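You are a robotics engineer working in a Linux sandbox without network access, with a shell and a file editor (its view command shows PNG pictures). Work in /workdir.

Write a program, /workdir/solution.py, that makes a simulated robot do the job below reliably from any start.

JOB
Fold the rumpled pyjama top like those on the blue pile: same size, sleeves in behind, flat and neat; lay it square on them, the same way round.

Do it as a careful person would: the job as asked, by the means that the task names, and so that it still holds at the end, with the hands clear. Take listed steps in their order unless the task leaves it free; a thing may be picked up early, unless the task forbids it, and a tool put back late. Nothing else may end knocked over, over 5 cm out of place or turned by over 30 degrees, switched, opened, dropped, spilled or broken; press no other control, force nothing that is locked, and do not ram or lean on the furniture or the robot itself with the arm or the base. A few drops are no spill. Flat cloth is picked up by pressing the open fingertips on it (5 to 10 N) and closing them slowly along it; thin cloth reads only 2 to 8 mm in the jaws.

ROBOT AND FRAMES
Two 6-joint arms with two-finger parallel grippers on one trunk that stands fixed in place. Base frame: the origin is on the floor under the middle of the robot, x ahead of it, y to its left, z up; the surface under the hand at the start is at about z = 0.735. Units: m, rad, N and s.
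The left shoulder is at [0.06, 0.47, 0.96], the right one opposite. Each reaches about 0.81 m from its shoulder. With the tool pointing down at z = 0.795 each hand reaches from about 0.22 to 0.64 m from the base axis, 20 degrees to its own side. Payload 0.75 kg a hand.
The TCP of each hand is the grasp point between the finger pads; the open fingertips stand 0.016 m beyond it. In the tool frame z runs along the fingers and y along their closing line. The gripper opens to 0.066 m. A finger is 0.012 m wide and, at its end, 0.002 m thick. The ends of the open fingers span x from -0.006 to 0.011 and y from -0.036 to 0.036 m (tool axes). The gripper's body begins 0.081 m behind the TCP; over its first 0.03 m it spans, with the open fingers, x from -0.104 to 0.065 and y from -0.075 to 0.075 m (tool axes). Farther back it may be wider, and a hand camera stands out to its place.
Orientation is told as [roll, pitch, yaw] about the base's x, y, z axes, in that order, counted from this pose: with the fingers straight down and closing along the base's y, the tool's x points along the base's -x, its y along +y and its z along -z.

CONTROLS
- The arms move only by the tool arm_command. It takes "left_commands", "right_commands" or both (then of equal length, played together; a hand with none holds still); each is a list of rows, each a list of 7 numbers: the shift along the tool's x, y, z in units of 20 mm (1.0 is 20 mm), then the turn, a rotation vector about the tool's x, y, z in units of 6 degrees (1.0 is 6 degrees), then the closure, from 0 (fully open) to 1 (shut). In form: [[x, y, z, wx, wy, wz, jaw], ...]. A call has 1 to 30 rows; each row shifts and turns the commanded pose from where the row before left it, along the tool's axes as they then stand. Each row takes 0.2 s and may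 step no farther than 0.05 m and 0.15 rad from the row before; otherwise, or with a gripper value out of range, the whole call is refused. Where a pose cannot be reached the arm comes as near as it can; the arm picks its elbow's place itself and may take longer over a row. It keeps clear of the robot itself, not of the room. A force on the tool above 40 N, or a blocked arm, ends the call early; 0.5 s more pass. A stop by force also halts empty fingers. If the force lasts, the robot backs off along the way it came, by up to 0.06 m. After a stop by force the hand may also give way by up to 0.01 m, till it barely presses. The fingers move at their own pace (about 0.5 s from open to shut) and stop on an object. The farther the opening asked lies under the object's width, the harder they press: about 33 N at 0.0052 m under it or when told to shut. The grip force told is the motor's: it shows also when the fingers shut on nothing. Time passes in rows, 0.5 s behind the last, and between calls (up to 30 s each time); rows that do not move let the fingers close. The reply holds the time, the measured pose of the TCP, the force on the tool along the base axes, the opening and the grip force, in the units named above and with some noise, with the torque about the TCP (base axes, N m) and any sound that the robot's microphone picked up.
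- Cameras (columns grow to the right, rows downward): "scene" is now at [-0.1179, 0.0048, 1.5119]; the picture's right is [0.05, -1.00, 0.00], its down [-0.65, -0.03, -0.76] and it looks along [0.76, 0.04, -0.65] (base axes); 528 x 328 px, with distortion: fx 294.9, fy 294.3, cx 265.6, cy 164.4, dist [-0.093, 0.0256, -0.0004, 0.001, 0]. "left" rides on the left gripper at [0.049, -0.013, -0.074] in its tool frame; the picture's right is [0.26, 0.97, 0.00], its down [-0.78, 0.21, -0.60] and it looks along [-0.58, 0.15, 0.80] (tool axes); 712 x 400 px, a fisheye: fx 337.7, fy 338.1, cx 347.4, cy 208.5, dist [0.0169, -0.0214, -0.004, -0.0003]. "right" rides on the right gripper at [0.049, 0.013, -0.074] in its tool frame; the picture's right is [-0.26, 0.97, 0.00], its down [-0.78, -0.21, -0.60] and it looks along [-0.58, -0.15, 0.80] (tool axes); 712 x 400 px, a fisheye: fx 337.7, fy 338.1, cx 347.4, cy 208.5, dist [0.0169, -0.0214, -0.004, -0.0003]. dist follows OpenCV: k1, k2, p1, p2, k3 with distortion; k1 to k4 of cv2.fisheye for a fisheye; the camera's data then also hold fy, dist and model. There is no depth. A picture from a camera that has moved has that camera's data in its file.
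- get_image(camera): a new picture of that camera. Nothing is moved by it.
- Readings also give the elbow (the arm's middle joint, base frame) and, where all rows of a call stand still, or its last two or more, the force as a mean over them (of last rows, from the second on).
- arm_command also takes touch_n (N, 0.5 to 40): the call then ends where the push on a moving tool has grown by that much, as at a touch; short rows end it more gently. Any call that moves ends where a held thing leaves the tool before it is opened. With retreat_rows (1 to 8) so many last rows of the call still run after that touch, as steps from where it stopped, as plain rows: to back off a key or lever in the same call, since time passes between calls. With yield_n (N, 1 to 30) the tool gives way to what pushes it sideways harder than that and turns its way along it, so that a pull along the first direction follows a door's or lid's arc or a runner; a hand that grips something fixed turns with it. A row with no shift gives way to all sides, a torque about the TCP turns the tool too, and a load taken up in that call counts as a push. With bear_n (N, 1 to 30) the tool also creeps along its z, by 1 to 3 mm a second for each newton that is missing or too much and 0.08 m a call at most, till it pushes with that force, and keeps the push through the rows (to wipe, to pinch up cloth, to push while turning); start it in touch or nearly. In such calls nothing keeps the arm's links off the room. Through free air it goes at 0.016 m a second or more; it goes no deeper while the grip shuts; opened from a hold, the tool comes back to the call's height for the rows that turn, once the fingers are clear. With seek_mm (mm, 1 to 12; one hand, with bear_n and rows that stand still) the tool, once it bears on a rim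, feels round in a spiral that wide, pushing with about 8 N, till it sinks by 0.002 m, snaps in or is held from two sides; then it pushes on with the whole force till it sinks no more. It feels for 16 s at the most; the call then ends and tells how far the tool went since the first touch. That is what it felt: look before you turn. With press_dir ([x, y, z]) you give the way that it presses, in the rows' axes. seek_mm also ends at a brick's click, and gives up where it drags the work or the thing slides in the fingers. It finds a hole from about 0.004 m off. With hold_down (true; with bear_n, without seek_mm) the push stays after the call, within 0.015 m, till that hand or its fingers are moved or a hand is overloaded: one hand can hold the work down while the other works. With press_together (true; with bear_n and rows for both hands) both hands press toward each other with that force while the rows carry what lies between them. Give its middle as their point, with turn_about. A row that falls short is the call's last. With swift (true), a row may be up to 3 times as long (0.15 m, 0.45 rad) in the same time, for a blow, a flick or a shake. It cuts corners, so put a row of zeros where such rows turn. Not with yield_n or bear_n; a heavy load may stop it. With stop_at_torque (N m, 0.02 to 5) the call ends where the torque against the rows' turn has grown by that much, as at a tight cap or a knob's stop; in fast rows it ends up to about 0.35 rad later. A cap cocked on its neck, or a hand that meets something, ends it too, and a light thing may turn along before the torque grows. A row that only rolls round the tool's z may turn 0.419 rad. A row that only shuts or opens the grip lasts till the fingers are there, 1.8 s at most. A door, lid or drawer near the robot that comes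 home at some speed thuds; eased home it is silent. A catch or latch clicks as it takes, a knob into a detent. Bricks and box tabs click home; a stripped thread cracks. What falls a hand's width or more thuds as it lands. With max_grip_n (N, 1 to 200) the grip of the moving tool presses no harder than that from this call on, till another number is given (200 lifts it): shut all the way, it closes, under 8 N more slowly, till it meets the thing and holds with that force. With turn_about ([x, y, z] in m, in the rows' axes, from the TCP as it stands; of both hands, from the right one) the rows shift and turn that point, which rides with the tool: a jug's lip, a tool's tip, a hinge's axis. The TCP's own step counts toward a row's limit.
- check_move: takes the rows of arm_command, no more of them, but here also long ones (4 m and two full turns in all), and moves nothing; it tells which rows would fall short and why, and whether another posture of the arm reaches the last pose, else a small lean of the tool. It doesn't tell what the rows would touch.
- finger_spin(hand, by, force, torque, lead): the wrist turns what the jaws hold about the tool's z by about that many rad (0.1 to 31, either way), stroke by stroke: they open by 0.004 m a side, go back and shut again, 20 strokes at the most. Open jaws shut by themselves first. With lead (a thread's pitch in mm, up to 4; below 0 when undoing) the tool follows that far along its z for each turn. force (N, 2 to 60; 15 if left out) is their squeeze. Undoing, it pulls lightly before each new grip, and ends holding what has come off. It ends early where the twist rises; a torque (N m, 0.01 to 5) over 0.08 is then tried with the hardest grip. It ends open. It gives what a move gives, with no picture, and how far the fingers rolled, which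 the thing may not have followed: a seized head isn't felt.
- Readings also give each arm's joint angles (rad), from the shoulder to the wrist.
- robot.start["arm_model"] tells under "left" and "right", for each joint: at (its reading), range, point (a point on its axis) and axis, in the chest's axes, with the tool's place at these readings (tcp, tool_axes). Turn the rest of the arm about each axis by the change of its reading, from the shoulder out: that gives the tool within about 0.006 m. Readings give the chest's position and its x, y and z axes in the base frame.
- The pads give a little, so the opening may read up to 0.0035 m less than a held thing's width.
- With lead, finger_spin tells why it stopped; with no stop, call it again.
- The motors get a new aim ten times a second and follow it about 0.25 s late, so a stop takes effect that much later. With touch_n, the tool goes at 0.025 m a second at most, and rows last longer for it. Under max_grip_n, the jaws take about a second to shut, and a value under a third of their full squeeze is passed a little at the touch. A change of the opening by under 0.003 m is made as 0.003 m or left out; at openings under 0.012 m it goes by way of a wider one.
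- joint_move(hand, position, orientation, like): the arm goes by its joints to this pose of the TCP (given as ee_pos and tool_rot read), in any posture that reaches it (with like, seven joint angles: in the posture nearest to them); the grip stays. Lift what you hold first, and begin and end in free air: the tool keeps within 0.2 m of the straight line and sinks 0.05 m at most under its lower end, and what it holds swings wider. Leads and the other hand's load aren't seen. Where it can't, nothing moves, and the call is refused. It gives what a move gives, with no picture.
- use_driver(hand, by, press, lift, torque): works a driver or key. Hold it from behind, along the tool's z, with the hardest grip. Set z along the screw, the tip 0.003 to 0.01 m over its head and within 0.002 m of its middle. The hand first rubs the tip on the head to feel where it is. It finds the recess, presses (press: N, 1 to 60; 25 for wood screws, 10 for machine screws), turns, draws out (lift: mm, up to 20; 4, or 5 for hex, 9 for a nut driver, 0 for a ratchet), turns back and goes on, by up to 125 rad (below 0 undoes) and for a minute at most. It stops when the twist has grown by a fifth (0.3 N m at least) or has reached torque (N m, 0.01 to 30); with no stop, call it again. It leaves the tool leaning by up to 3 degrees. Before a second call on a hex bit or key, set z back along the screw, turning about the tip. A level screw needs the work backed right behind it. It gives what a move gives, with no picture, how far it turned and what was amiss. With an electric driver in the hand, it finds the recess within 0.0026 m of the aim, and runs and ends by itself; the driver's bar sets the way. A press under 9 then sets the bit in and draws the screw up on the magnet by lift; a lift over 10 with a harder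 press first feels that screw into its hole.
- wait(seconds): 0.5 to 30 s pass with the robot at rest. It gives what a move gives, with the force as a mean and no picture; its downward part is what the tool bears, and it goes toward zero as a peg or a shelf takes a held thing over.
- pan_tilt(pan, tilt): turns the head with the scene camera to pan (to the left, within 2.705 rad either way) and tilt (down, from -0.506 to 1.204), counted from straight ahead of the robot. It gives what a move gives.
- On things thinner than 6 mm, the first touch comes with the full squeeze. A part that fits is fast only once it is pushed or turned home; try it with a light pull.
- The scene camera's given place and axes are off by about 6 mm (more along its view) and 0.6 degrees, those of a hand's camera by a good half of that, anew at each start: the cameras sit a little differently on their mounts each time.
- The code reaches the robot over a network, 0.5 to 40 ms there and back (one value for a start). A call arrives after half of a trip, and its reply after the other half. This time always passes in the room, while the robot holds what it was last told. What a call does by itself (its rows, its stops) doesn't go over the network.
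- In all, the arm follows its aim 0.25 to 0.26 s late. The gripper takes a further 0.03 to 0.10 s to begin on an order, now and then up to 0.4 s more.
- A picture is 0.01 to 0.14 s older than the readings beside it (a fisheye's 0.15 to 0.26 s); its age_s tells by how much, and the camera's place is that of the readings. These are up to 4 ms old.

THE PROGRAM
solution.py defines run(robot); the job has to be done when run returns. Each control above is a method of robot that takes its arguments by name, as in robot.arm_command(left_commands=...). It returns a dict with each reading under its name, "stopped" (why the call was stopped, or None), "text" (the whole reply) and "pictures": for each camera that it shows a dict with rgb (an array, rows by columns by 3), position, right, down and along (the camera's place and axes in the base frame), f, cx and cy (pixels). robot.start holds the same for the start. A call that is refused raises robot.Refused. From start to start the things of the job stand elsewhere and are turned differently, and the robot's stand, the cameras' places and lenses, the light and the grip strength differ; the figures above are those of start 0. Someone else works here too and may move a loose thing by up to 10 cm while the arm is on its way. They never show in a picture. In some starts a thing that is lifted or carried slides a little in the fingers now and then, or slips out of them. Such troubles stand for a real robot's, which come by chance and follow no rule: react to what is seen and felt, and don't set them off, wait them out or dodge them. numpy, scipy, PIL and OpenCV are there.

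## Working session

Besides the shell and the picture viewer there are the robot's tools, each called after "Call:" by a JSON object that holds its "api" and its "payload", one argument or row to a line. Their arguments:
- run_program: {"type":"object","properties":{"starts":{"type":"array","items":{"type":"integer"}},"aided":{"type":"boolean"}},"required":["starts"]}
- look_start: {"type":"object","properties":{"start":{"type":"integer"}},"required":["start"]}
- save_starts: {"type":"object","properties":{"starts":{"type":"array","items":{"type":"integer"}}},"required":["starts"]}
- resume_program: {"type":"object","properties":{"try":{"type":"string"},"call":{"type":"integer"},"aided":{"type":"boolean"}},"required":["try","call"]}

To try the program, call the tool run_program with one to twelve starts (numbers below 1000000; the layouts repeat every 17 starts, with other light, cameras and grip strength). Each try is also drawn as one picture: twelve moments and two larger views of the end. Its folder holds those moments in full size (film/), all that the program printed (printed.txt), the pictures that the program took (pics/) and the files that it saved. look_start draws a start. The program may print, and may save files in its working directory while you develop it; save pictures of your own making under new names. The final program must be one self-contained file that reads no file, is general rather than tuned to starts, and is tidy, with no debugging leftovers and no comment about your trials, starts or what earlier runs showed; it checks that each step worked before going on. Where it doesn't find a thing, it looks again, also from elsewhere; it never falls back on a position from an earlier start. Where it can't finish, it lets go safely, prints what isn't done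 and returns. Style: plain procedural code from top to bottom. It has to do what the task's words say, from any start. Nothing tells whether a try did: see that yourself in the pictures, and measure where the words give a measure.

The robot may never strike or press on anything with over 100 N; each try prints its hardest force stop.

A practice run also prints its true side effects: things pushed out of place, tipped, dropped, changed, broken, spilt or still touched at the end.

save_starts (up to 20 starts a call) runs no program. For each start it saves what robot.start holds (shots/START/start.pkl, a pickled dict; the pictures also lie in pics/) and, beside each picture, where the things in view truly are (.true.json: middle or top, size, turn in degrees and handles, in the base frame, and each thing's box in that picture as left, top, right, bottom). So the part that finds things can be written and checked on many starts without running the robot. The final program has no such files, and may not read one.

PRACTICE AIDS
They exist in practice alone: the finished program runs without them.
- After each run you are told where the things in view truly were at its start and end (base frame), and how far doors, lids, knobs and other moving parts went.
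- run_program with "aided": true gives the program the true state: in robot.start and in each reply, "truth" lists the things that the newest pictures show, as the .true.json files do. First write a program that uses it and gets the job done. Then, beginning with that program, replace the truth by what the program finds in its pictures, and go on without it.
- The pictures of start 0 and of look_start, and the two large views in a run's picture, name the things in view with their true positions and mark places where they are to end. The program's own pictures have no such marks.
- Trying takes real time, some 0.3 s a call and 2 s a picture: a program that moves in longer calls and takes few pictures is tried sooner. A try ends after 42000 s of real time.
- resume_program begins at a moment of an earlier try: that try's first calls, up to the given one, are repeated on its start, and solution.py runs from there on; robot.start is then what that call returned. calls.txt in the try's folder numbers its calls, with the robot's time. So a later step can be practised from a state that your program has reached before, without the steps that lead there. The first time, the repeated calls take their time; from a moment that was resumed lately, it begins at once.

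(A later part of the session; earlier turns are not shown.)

```bash
cd /workdir/dev; ls; wc -l p*.py; cat build.sh; cat p1_core.py
```

```text
air.py
air2.py
all.py
base0.py
base1.py
build.sh
ev.sh
fake.py
fits.py
fr.py
fr2.py
fr3.py
grid.py
hang.py
hl.py
hooks.py
hv.py
lg.sh
look.py
lv.py
mont.py
old
p1_core.py
p2_table.py
p2_zfit.py
p3_air.py
p4_pinch.py
p5_fold.py
p6_pile.py
p8_begin.py
pk.py
plot.py
pw.py
rl.sh
seq.py
sim1.py
sim2.py
sim3.py
sim4.py
sm.sh
sub.py
sv.py
tst.py
two.py
x10.py
x11.py
x12.py
x13.py
x14.py
x4.py
x5.py
x6.py
x7.py
x8.py
x9.py
xc.py
xr.py
xt.py
xv.py
zoom.py
  372 p1_core.py
  155 p2_table.py
  106 p2_zfit.py
  209 p3_air.py
  152 p4_pinch.py
  119 p5_fold.py
  174 p6_pile.py
  103 p8_begin.py
   20 pk.py
   13 plot.py
   28 pw.py
 1451 total
#!/bin/bash
cd /workdir/dev; cat p[0-8]_*.py "$@" hooks.py > ../solution.py; python3 -m py_compile ../solution.py
"""Spread a rumpled pyjama top, fold it like those on the pile and lay it on them."""
import cv2
import numpy as np
from scipy import ndimage, optimize
from scipy.spatial.transform import Rotation

HANDS = ("left", "right")
SIDE = {"left": 1.0, "right": -1.0}
OTHER = {"left": "right", "right": "left"}
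SHOULDER = {"left": np.array([0.06, 0.47, 0.96]), "right": np.array([0.06, -0.47, 0.96])}
TOOL_DOWN = np.diag([-1.0, 1.0, -1.0])
UP = np.array([0.0, 0.0, 1.0])
FINGERTIP = np.array([0.0025, 0.0, 0.016])      # between the ends of the fingers, in the tool's axes
TOOL_LENGTH = 0.2       # wrist to TCP
ARM_LENGTH = 0.606      # shoulder to wrist
WRIST_REACH = 0.588     # the same with the elbow still a little bent
TCP_REACH = 0.765
MOST_ROLL = 2.88        # of the last joint
CHEST_FRONT = 0.25      # the hands have to stay ahead of this
FULL_OPENING = 0.066
TABLE_Z = 0.735

CELL = 0.002            # the map of the table: rows run along x, columns along y
MAP_X = np.arange(0.16, 0.92, CELL)
MAP_Y = np.arange(-0.50, 0.66, CELL)
MAP_XY = np.stack(np.meshgrid(MAP_X, MAP_Y, indexing="ij"), axis=-1)

state = {}


# ---------------------------------------------------------------- geometry

def unit(v):
    return np.asarray(v, float) / (np.linalg.norm(v) + 1e-12)


def heading(v):
    return np.arctan2(v[1], v[0])


def direction(angle):
    return np.array([np.cos(angle), np.sin(angle)])


def wrap(angle):
    return (angle + np.pi) % (2 * np.pi) - np.pi


def at(xy, z):
    return np.array([xy[0], xy[1], z])


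def arm_heading(hand, point):
    return heading(np.asarray(point)[:2] - SHOULDER[hand][:2])


def tool_axes(hand, point, angles):
    """The tool's axes from its outward tilt, sideways lean and twist, all counted from the arm's own plane."""
    tilt, lean, twist = angles
    turn = Rotation.from_euler("z", arm_heading(hand, point)) * Rotation.from_euler("YXZ", [-tilt, lean, twist])
    return turn.as_matrix() @ TOOL_DOWN


def tool_angles(hand, point, axes):
    turn = Rotation.from_euler("z", -arm_heading(hand, point)) * Rotation.from_matrix(axes @ TOOL_DOWN)
    return turn.as_euler("YXZ") * [-1, 1, 1]


def posture(hand, point, tilt, lean):
    """Distance from the shoulder to the wrist, and how far the wrist bends down from the forearm."""
    offset = point - SHOULDER[hand]
    out = np.hypot(np.hypot(offset[0], offset[1]) - TOOL_LENGTH * np.sin(tilt) * np.cos(lean), TOOL_LENGTH * np.sin(lean))
    rise = offset[2] + TOOL_LENGTH * np.cos(tilt) * np.cos(lean)
    stretch = np.hypot(out, rise)
    forearm = np.arctan2(rise, out) - np.arccos(np.minimum(stretch / ARM_LENGTH, 1.0))
    return stretch, forearm + np.pi / 2 - tilt


def within_reach(hand, point, angles):
    """The nearest pose in which the elbow and the wrist are not nearly straight and the wrist is not wound up."""
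    offset = point - SHOULDER[hand]
    point = SHOULDER[hand] + offset * min(1.0, TCP_REACH / np.linalg.norm(offset))
    tilts = np.arange(-0.9, 2.3, 0.002)
    for lean in np.linspace(angles[1], 0.0, 41):
        stretch, bend = posture(hand, point, tilts, lean)
        fine = tilts[(stretch <= WRIST_REACH) & (np.hypot(bend, lean) >= 0.25) & (bend >= 0) & (bend <= 2.1)]
        if len(fine):
            break
    tilt = np.clip(angles[0], fine[0], fine[-1])
    bend = posture(hand, point, tilt, lean)[1]
    wound = np.arctan2(np.sin(lean) * np.cos(bend), np.sin(bend)) + lean / 2
    return point, np.array([tilt, lean, np.clip(angles[2], -MOST_ROLL - wound, MOST_ROLL - wound)])


def tilted(tilt):
    return np.array([tilt, 0.0, 0.0])


def leaning(hand, point, yaw, lean):
    """The angles of a tool that is turned by yaw and whose fingers then lean along a level vector, by its length."""
    turn = Rotation.from_rotvec([lean[1], -lean[0], 0.0]) * Rotation.from_euler("z", yaw)
    return tool_angles(hand, point, turn.as_matrix() @ TOOL_DOWN)


# ---------------------------------------------------------------- motion

def measured(hand):
    reading = state["reading"]
    turn = Rotation.from_euler("xyz", reading[hand + "_tool_rot"]).as_matrix()
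    return np.array(reading[hand + "_ee_pos"]), turn @ TOOL_DOWN


def aim_as_measured(hand):
    point, axes = measured(hand)
    state["aim"][hand] = (point, tool_angles(hand, point, axes))


def place(hand):
    return state["aim"][hand][0]


def angles_of(hand):
    return state["aim"][hand][1]


def holding(hand, thickness=0.0006):
    return state["jaw"][hand] == 1.0 and thickness < state["reading"][hand + "_width"] < 0.025


def closure(opening):
    return 1.0 - opening / FULL_OPENING


def arm_angles(hand, point, angles):
    """How steeply the upper arm rises, and how much more steeply the forearm does."""
    wrist = point - TOOL_LENGTH * tool_axes(hand, point, angles)[:, 2] - SHOULDER[hand]
    half_bend = np.arccos(min(np.linalg.norm(wrist) / ARM_LENGTH, 1.0))
    return np.array([np.arctan2(wrist[2], np.hypot(wrist[0], wrist[1])) + half_bend, -2 * half_bend])


def with_lead(hand, point, angles):
    """The pose to command for this one: the shoulder and the elbow sag, and lag by their friction the way they turn."""
    axes, (upper, bend), ways = tool_axes(hand, point, angles), arm_angles(hand, point, angles), state["ways"][hand]
    ahead = at(direction(arm_heading(hand, point - TOOL_LENGTH * axes[:, 2])), 0.0)
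    out = ARM_LENGTH / 2 * (np.cos(upper) + np.cos(upper + bend))
    elbow = SHOULDER[hand] + ARM_LENGTH / 2 * (np.cos(upper) * ahead + np.sin(upper) * UP)
    for joint, lead in ((elbow, 0.007 + 0.01 * ways[1]), (SHOULDER[hand], 0.058 * out - 0.007 + (0.012 + 0.022 * out) * ways[0])):
        turn = Rotation.from_rotvec(lead * np.cross(ahead, UP)).as_matrix()
        point, axes = joint + turn @ (point - joint), turn @ axes
    return point, axes


def rows_for(paths, pressing):
    """The rows that take the hands through their paths; a step that the lead makes too long is split."""
    rows = {hand: [] for hand in paths}
    for waypoints in zip(*paths.values()):
        steps = {}
        for hand, (point, angles, jaw) in zip(paths, waypoints):
            start, axes = with_lead(hand, *state["aim"][hand])
            if not pressing:
                turning = arm_angles(hand, point, angles) - arm_angles(hand, *state["aim"][hand])
                state["ways"][hand] = np.clip(state["ways"][hand] + turning / 0.003, -1, 1)
            state["aim"][hand], state["jaw"][hand] = (point, angles), jaw
            end, end_axes = with_lead(hand, point, angles)
            steps[hand] = axes.T @ (end - start), Rotation.from_matrix(axes.T @ end_axes).as_rotvec()
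        parts = 1 + int(max(max(np.linalg.norm(shift) / 0.0499, np.linalg.norm(turn) / 0.149) for shift, turn in steps.values()))
        for hand, (shift, turn) in steps.items():
            for part in range(parts):
                row = np.hstack([Rotation.from_rotvec(-turn * part / parts).apply(shift) / 0.02, turn / np.radians(6)]) / parts
                rows[hand].append(row.tolist() + [float(state["jaw"][hand])])
    return rows


def play(paths, **options):
    """Run through the (point, angles, closure) of the hands' paths, a row for each; True if all were run."""
    rows = rows_for(paths, "bear_n" in options)
    for first in range(0, max(map(len, rows.values())), 30):
        commands = {hand + "_commands": rows[hand][first:first + 30] for hand in paths}
        reply = state["reading"] = state["robot"].arm_command(**commands, **options)
        if reply["stopped"] or "out of reach" in reply["text"]:
            for hand in paths:
                aim_as_measured(hand)
                state["ways"][hand] = np.full(2, -0.8)      # no lead: the commanded pose is now the measured one
            return False
    if "bear_n" in options:
        for hand in paths:
            state["aim"][hand] = (at(place(hand), measured(hand)[0][2]), angles_of(hand))
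    return True


def follow(*legs, step=0.047, rest=0, **options):
    """Move through waypoints; each leg maps a hand to (point, angles) or (point, angles, closure)."""
    hands = [hand for hand in HANDS if any(hand in leg for leg in legs)]
    last = {hand: np.hstack([*state["aim"][hand], state["jaw"][hand]]) for hand in hands}
    paths = {hand: [] for hand in hands}
    for leg in legs:
        fine, effort = {}, np.zeros(60)
        for hand in hands:
            goal = last[hand].copy()
            if hand in leg:
                goal[:4 + len(leg[hand])] = np.hstack(leg[hand])
            fine[hand] = np.linspace(last[hand], goal, 61)
            for row in fine[hand][1:]:
                row[:3], row[3:6] = within_reach(hand, row[:3], row[3:6])
            turns = Rotation.from_matrix([tool_axes(hand, row[:3], row[3:6]) for row in fine[hand]])
            effort = np.max([effort, np.linalg.norm(np.diff(fine[hand][:, :3], axis=0), axis=1) / step,
                             (turns[:-1].inv() * turns[1:]).magnitude() / 0.135], axis=0)
            last[hand] = fine[hand][-1]
        effort = np.append(0.0, np.cumsum(effort + 1e-6))
        for mark in np.linspace(0, effort[-1], int(np.ceil(effort[-1])) + 1)[1:]:
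            for hand in hands:
                row = np.array([np.interp(mark, effort, column) for column in fine[hand].T])
                paths[hand].append((row[:3], row[3:6], float(np.clip(row[6], 0, 1))))
    return play({hand: path + path[-1:] * rest for hand, path in paths.items()}, **options)


def take_bearings(hands):
    """Count the next moves from where the hands have really come to rest."""
    for hand in hands:
        state["aim"][hand] = (measured(hand)[0], angles_of(hand))


def settle(hands):
    """Move on by what the hands still lack of their aims."""
    goals = {hand: state["aim"][hand] for hand in hands}
    take_bearings(hands)
    if max(np.linalg.norm(place(hand) - goals[hand][0]) for hand in hands) > 0.004:
        follow(goals)


def rise(hands, height):
    """Go up; a stop on the way is only the joints' friction, so go on after it."""
    goals = {hand: (place(hand) + height * UP, angles_of(hand)) for hand in hands}
    if not follow(goals):
        follow(goals)


def set_jaws(hands, *closures, **options):
    """One row for each closure, with the hands standing still."""
    return play({hand: [(*state["aim"][hand], jaw) for jaw in closures] for hand in hands}, **options)


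def parked(hand):
    return np.array([0.24, SIDE[hand] * 0.50, 1.03]), tilted(0.3), 0.0


def park():
    for _ in range(3):
        if all(np.linalg.norm(place(hand) - parked(hand)[0]) < 0.04 for hand in HANDS):
            return
        follow({hand: parked(hand) for hand in HANDS}, rest=1)
        for hand in HANDS:
            aim_as_measured(hand)


def turn_head(pan, tilt):
    if state.get("head") != (pan, tilt):
        state["reading"] = state["robot"].pan_tilt(pan=pan, tilt=tilt)
        state["head"] = (pan, tilt)


# ---------------------------------------------------------------- pictures

def picture(camera):
    pic = dict(state["robot"].get_image(camera=camera)["pictures"][camera])
    pic["camera"] = camera
    if camera == "scene":
        pic["given"] = dict(pic)
        pic = remounted(pic, state["mount"])
    return pic


def remounted(pic, error):
    """The picture with its camera turned and shifted on its mount."""
    axes = camera_axes(pic["given"])
    right, down, along = Rotation.from_rotvec(error[:3]).as_matrix() @ axes
    return dict(pic, right=right, down=down, along=along, position=pic["given"]["position"] + error[3:] @ axes)


def add_sighting(pic, seen, found):
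    """Correct the scene camera's mount with a point that it saw at one place and a hand found at another."""
    state["sightings"].append((pic, project(pic, seen), found))

    def misfit(error):
        pixels = [(project(remounted(view, error), point) - pixel) / 1.5 for view, pixel, point in state["sightings"]]
        return np.hstack([*pixels, error[:3] / 0.012, error[3:] / 0.007])
    state["mount"] = optimize.least_squares(misfit, state["mount"], loss="soft_l1", x_scale=0.01).x


def camera_axes(pic):
    return np.stack([pic["right"], pic["down"], pic["along"]])


def project(pic, points):
    """Pixels (column, row) of points in the base frame."""
    local = (np.asarray(points, float) - pic["position"]) @ camera_axes(pic).T
    x, y, z = local[..., 0], local[..., 1], local[..., 2]
    k = pic["dist"]
    if pic["model"] == "fisheye":
        radius = np.hypot(x, y) + 1e-9
        angle = np.minimum(np.arctan2(radius, z), 1.4)
        scale = angle * (1 + k[0] * angle ** 2 + k[1] * angle ** 4 + k[2] * angle ** 6 + k[3] * angle ** 8) / radius
        u, v = x * scale, y * scale
    else:
        x, y = x / np.maximum(z, 1e-3), y / np.maximum(z, 1e-3)
        r2 = np.minimum(x * x + y * y, 2.0)
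        scale = 1 + k[0] * r2 + k[1] * r2 ** 2 + k[4] * r2 ** 3
        u = x * scale + 2 * k[2] * x * y + k[3] * (r2 + 2 * x * x)
        v = y * scale + k[2] * (r2 + 2 * y * y) + 2 * k[3] * x * y
    return np.stack([pic["f"] * u + pic["cx"], pic["fy"] * v + pic["cy"]], axis=-1)


def rays(pic, pixels):
    """Unit directions in the base frame through pixels (column, row)."""
    lens = np.array([[pic["f"], 0, pic["cx"]], [0, pic["fy"], pic["cy"]], [0, 0, 1.0]])
    undistort = cv2.fisheye.undistortPoints if pic["model"] == "fisheye" else cv2.undistortPoints
    flat = undistort(np.asarray(pixels, float).reshape(-1, 1, 2), lens, np.asarray(pic["dist"], float))[:, 0]
    result = np.column_stack([flat, np.ones(len(flat))]) @ camera_axes(pic)
    return result / np.linalg.norm(result, axis=1, keepdims=True)


def sample(pic, image, points, outside=0.0):
    """The image's values at the pixels of an array of points."""
    pixels = project(pic, points).astype(np.float32)
    shape = pixels.shape[:-1]
    pixels = pixels.reshape(shape[0], -1, 2)
    values = cv2.remap(image.astype(np.float32), pixels[..., 0], pixels[..., 1], cv2.INTER_LINEAR,
                       borderValue=outside)
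    return values.reshape(shape + image.shape[2:])


def map_points(z):
    return np.dstack([MAP_XY, np.full(MAP_XY.shape[:2], z)])


def hues(pic):
    """Blue against red and against green, as logarithms, and the brightness."""
    rgb = cv2.GaussianBlur(pic["rgb"].astype(np.float32), (0, 0), 0.7 if pic["camera"] == "scene" else 1.3) + 4
    return np.log(rgb[..., 2] / rgb[..., 0]), np.log(rgb[..., 2] / rgb[..., 1]), rgb.mean(axis=2)


def learn_table_colour(pic):
    """Each camera has its own colour cast; the bare table serves as its grey card."""
    values = sample(pic, np.dstack(hues(pic)), map_points(TABLE_Z)[80:280:3, 130:500:3]).reshape(-1, 3)
    values = values[values[:, 2] > 0.6 * np.percentile(values[:, 2], 90)]
    warm = values[values[:, 0] < np.percentile(values[:, 0], 20) + 0.12]
    state["cast"][pic["camera"]] = np.median(warm[:, :2], axis=0)


def blueness(pic):
    """About 0 on the table, the wall and the mat, 0.5 on the cloth's outline and 1 on the cloth."""
    red, green, _ = hues(pic)
    cast = state["cast"][pic["camera"]]
    return np.minimum((red - cast[0]) / 0.92, (green - cast[1] - 0.05) / 0.43)


def lit_pixels(pic):
    """All but the robot's own black parts and deep shade."""
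    light = hues(pic)[2]
    return ndimage.binary_erosion(light > 0.28 * np.percentile(light, 90), iterations=1 if pic["camera"] == "scene" else 4)


def cloth_pixels(pic):
    blue = blueness(pic)
    sure = ndimage.binary_opening(blue > 0.68, np.ones((2, 2)))
    shaded = ndimage.binary_opening(blue > 0.46, np.ones((3, 3)))
    return ndimage.binary_dilation(sure, iterations=25, mask=shaded)


def largest(mask):
    labels, count = ndimage.label(mask)
    return labels == 1 + np.argmax(np.bincount(labels.ravel())[1:]) if count else mask
```

```bash
cd /workdir/dev; cat p2_table.py p2_zfit.py
```

```text
# ---------------------------------------------------------------- the table and the pile

PILE_SIZE = np.array([0.229, 0.189])    # along and across a folded top
SEEN_SIZE = np.array([0.212, 0.177])    # the same between the edges that the camera makes out
NECKLINE = 0.012                        # from the tips of the collar to the mean of that edge
OUTLINE_STEPS = np.outer([0.06, 0.075, 0.06, 0.075], np.linspace(-1, 1, 7))
PILE_TOP = TABLE_Z + 0.042
THICKNESS = 0.013                       # of the freshly folded top


def pile_top():
    return PILE_TOP + THICKNESS * state["stacked"]


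def table_picture(pan=0.1):
    turn_head(pan, 0.85)
    return picture("scene")


def cloth_map(pic, z):
    """Where the plane at height z looks blue, prints and creases included."""
    points = map_points(z)
    blue = sample(pic, blueness(pic), points)
    sure = ndimage.binary_opening(blue > 0.72, np.ones((3, 3))) & (MAP_XY[..., 0] > state.get("edge", 0.0) - 0.03)
    mask = ndimage.binary_dilation(sure, iterations=6, mask=blue > 0.52)
    holes, count = ndimage.label(ndimage.binary_fill_holes(mask) & ~mask)
    small = np.bincount(holes.ravel()) < 0.007 / CELL ** 2
    return mask | (small[holes] & (holes > 0)), blue


def print_map(mask, blue):
    """The pale print within the cloth."""
    return ndimage.binary_erosion(mask, iterations=5) & (blue < 0.62)


def find_front_edge(pic):
    red, _, light = (sample(pic, layer, map_points(TABLE_Z))[:, 140:330] for layer in hues(pic))
    bare = (np.abs(red - state["cast"]["scene"][0]) < 0.2) & (light > 0.5 * np.median(light))
    return MAP_X[np.argmax(bare.mean(axis=1) > 0.5)]


def box_coordinates(centre, angle, points=MAP_XY):
    offset = points - centre
    return offset @ direction(angle), offset @ direction(angle + np.pi / 2)


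def beyond_folded_top(along, across):
    return np.maximum(np.abs(along) - PILE_SIZE[0] / 2, np.abs(across) - PILE_SIZE[1] / 2)


def find_pile(pic, near=None):
    """Middle of the pile's top and the heading of its collar: a blue rectangle with the print on one half."""
    mask, blue = cloth_map(pic, pile_top())
    layers = [layer[::2, ::2].astype(np.float32) for layer in (mask, print_map(mask, blue))]
    grid = np.stack(np.meshgrid(*[np.arange(-45, 46) * 2 * CELL] * 2, indexing="ij"), axis=-1)
    best = (-np.inf,)
    angles, allowed = np.radians(np.arange(0, 360, 5)), 1.0
    if near:
        angles = near["angle"] + np.radians(np.arange(-30, 31, 1.5))
        allowed = np.linalg.norm(MAP_XY[::2, ::2] - near["centre"], axis=-1) < 0.12
    for angle in angles:
        along, across = box_coordinates(0.0, angle, grid)
        outside = beyond_folded_top(along, across)
        rim, band = (outside < 0) & (outside > -0.025), (outside > 0.008) & (outside < 0.03)
        spot = np.abs(along + 0.05) + np.abs(across) < 0.05
        kernels = rim / rim.sum() - band / band.sum(), spot / spot.sum()
        score = allowed * sum(cv2.filter2D(layer, -1, kernel.astype(np.float32), borderType=cv2.BORDER_CONSTANT)
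                              for layer, kernel in zip(layers, kernels))
        row, column = np.unravel_index(score.argmax(), score.shape)
        best = max(best, (score.max(), MAP_X[2 * row], MAP_Y[2 * column], wrap(angle)))
    return {"score": best[0], "centre": np.array(best[1:3]), "angle": best[3]}


def way_out(mask, inner, angle):
    """How far it is from a spot on the cloth to its outline, along a heading."""
    along, across = box_coordinates(inner, angle, MAP_XY[mask])
    return np.median([np.max(along[np.abs(across - way) < 0.003], initial=-0.1) for way in np.linspace(-0.012, 0.012, 5)])


def outline_of(pic, box, top):
    """How far the pile and what lies on it reach from the box's middle lines: toward the collar, left, back and right."""
    mask = cloth_map(pic, top - 0.004)[0] & cloth_map(pic, TABLE_Z + 0.012)[0]
    labels, _ = ndimage.label(ndimage.binary_opening(mask, np.ones((3, 3))))
    mask = mask & (labels == labels.flat[np.linalg.norm(MAP_XY - box["centre"], axis=-1).argmin()])
    return np.array([[way_out(mask, box["centre"] + step * direction(angle + np.pi / 2), angle) for step in steps]
                     for angle, steps in zip(box["angle"] + np.arange(4) * np.pi / 2, OUTLINE_STEPS)])


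def fitted_to_outline(pic, pile):
    """The pile's place taken from its edges, where these are all in view."""
    for _ in range(2):
        reach = outline_of(pic, pile, pile_top())
        ahead, left, back, right = reach.mean(axis=1)
        size = np.array([ahead + back + NECKLINE, left + right])
        if (np.abs(size - SEEN_SIZE) > 0.03).any():
            break
        turn = np.mean([np.polyfit(steps, side, 1)[0] for steps, side in zip(OUTLINE_STEPS[1:], reach[1:])])
        shift = (ahead + NECKLINE - back) * direction(pile["angle"]) + (left - right) * direction(pile["angle"] + np.pi / 2)
        pile = dict(pile, centre=pile["centre"] + shift / 2, angle=pile["angle"] - turn, size=size)
    return pile


def pile_shadow(pic, pile, z, margin):
    """The part of the plane at height z that the pile hides from the camera."""
    hidden = np.zeros(MAP_XY.shape[:2], bool)
    eye = pic["position"]
    for level in np.linspace(TABLE_Z, pile_top(), 4):
        seen = eye[:2] + (MAP_XY - eye[:2]) * (eye[2] - level) / (eye[2] - z)
        hidden |= beyond_folded_top(*box_coordinates(pile["centre"], pile["angle"], seen)) < margin
    return hidden


def find_right_limit(pic):
    """The left end of the small things that stand to the right: they differ sharply from their surroundings."""
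    light = np.clip(sample(pic, hues(pic)[2], map_points(TABLE_Z)), 0, 255).astype(np.uint8)
    around = cv2.medianBlur(light, 21).astype(float)
    busy = ndimage.uniform_filter((np.abs(light - around) > 0.2 * around).astype(float), 7) > 0.3
    busy &= ~ndimage.binary_dilation(cloth_map(pic, TABLE_Z)[0], iterations=12)
    busy &= (np.abs(MAP_XY[..., 0] - state["edge"] - 0.22) < 0.2) & (MAP_XY[..., 1] < 0)
    return max(MAP_XY[busy][:, 1], default=MAP_Y[0])


def locate_pile(pic):
    """Look for the pile near its last place, then anywhere; True if it was found."""
    for near in (state["pile"], None):
        pile = find_pile(pic, near)
        note('pile', pile)
        if pile["score"] > 0.8:
            state["pile"] = fitted_to_outline(pic, pile)
            note('fine', state["pile"])
            return True
    return False


def survey(thickness=0.004):
    """With the hands out of the way, look at the table: the picture, the outline of the loose top and its print."""
    park()
    z = TABLE_Z + 0.001 + thickness / 2
    for pan in (0.1, 0.4, -0.2):
        pic = table_picture(pan)
        first = remounted(state.setdefault("first_picture", pic), state["mount"])
        state["edge"] = max(find_front_edge(first), CHEST_FRONT)
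        if not locate_pile(pic) and not state["pile"]:
            continue
        mask, blue = cloth_map(pic, TABLE_Z + thickness)
        mask &= cloth_map(pic, TABLE_Z + 0.002)[0]
        hidden = pile_shadow(pic, state["pile"], z, 0.012)
        mask = largest(ndimage.binary_opening(mask & ~hidden, np.ones((3, 3))))
        if state["stacked"] or mask.sum() * CELL ** 2 > 0.008:
            corners = PILE_SIZE / 2 * [[1, 1], [1, -1], [-1, 1], [-1, -1]] @ direction(np.pi / 2 - state["pile"]["angle"])
            state["lane"] = (find_right_limit(first), state["pile"]["centre"][1] + corners.min())
            return {"pic": pic, "mask": mask, "print": print_map(mask, blue), "hidden": hidden, "z": z}
    return None


# ---------------------------------------------------------------- the shape of the top

LENGTH, BODY, FOLD_LINE = 0.42, 0.155, 0.087      # BODY and FOLD_LINE are counted from the middle
COLLAR_RIGHT = -np.pi / 2
NEAR, FAR = -1, 1       # the sides of a top whose collar points to the right
PRINT_SPOT = (0.0, -0.152)
# One half of the outline, as (to the left, toward the collar) from the nape, with the name of the stretch before it.
OPEN_SHAPE = [((0.0, 0.0), ""), ((0.03, 0.002), "neck"), ((0.05, 0.012), "neck"), ((0.065, 0.0), "neck"),
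              ((0.145, -0.036), "shoulder"), ((0.245, -0.098), "sleeve"), ((0.193, -0.178), "sleeve"),
              ((BODY, -0.165), "sleeve"), ((BODY, -LENGTH), "side"), ((0.0, -LENGTH), "hem")]
STRIP_SHAPE = OPEN_SHAPE[:4] + [((FOLD_LINE, -0.014), "shoulder"), ((FOLD_LINE, -LENGTH), "side"), ((0.0, -LENGTH), "hem")]


def on_top(fit, points):
    """Table positions of points given as (to the left, toward the collar) from the nape."""
    axes = np.stack([direction(fit["angle"] + np.pi / 2), direction(fit["angle"])])
    return fit["nape"] + (np.asarray(points) * fit["scale"]) @ axes


def in_top(fit, points):
    along, across = box_coordinates(fit["nape"], fit["angle"], points)
    return np.stack([across, along], axis=-1) / fit["scale"]


def lookup(layer, points):
    cells = (np.asarray(points) - MAP_XY[0, 0]) / CELL
    return ndimage.map_coordinates(np.asarray(layer, float), np.moveaxis(cells, -1, 0), order=1, mode="nearest")


def depth_in(mask):
    """The distance from the outline: above 0 inside, below 0 outside."""
    return CELL * ndimage.gaussian_filter(ndimage.distance_transform_edt(mask) - ndimage.distance_transform_edt(~mask), 1)


def half_shape(side, folded):
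    return STRIP_SHAPE if side in folded else OPEN_SHAPE


def outline_samples(folded):
    """Points along the outline of a top with these sides folded in, their outward normals and their (name, side)."""
    points, normals, names = [], [], []
    for side in (1, -1):
        shape = half_shape(side, folded)
        for (start, _), (end, name) in zip(shape, shape[1:]):
            edge = np.subtract(end, start)
            count = int(np.ceil(np.linalg.norm(edge) / 0.008))
            for share in (np.arange(count) + 0.5) / count:
                points.append((start + share * edge) * [side, 1])
                normals.append(unit([-edge[1], edge[0]]) * [side, 1])
                names.append((name, side))
    return np.array(points), np.array(normals), names


def rough_fits(mask, folded, angles):
    """The best place of the shape for each angle, as (score, angle, nape)."""
    polygon = [(side * a, b + 0.2) for side in (1, -1) for (a, b), _ in half_shape(side, folded)[::side]]
    image, step = mask[::2, ::2].astype(np.float32), 2 * CELL
    for angle in angles:
        corners = on_top({"nape": 0.0, "angle": angle, "scale": 1.0}, polygon) / step + 75
        inside = cv2.fillPoly(np.zeros((151, 151), np.uint8), [np.round(corners[:, ::-1]).astype(np.int32)], 1)
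        depth = ndimage.distance_transform_edt(inside) - ndimage.distance_transform_edt(1 - inside)
        kernel = np.clip(depth / 2, -1, 1) * np.clip(2 - np.abs(depth) / 3, 0, 1) + 0.3 * inside
        score = cv2.filter2D(image, -1, kernel.astype(np.float32), borderType=cv2.BORDER_CONSTANT)
        row, column = np.unravel_index(score.argmax(), score.shape)
        yield score.max(), angle, MAP_XY[2 * row, 2 * column] + 0.2 * direction(angle)


def fit_top(mask, folded=(), near_angle=None):
    """Where the top lies, and for each (name, side) how much of that stretch of its outline shows."""
    angles = np.radians(np.arange(0, 360, 5)) if near_angle is None else near_angle + np.radians(np.arange(-30, 31, 5))
    depth = depth_in(mask)
    points, normals, names = outline_samples(folded)

    def as_fit(values):
        return {"nape": values[:2], "angle": values[2], "scale": 1 + [0.02, 0.06] * np.tanh(values[3:])}

    def showing(values, tolerance):
        inner, rim, outer = (lookup(depth, on_top(as_fit(values), points + way * normals)) for way in (-0.008, 0, 0.008))
        return (np.abs(rim) < tolerance) & (inner - outer > 0.009)

    fits = []
    for _, angle, nape in sorted(rough_fits(mask, folded, angles), key=lambda fit: -fit[0])[:6]:
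        values = np.array([*nape, angle, 0.0, 0.0])
        for tolerance in (0.02, 0.012, 0.008):
            rim = points[showing(values, tolerance)]
            values = optimize.least_squares(
                lambda v: np.hstack([lookup(depth, on_top(as_fit(v), rim)) / 0.004, 2 * v[3:]]),
                values, loss="soft_l1", x_scale=[0.01, 0.01, 0.05, 1, 1], max_nfev=15).x
        shown = showing(values, np.array([0.022 if name == "side" else 0.013 for name, _ in names]))
        parts = {part: np.mean([seen for seen, name in zip(shown, names) if name == part]) for part in set(names)}
        fits.append(dict(as_fit(values), score=showing(values, 0.008).mean(), shows=parts, folded=folded))
    return max(fits, key=lambda fit: fit["score"])


def tip_of(mask, way, radius=0.035):
    """The cloth's farthest point in a direction, and the middle of the cloth around that point."""
    cloth = MAP_XY[mask]
    tip = cloth[np.argmax(cloth @ way)]
    return tip, cloth[np.linalg.norm(cloth - tip, axis=1) < radius].mean(axis=0)


def face_up(view, fit):
    near = np.linalg.norm(in_top(fit, MAP_XY[view["print"]]) - PRINT_SPOT, axis=1) < 0.05
    return near.sum() * CELL ** 2 > 0.0004
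```

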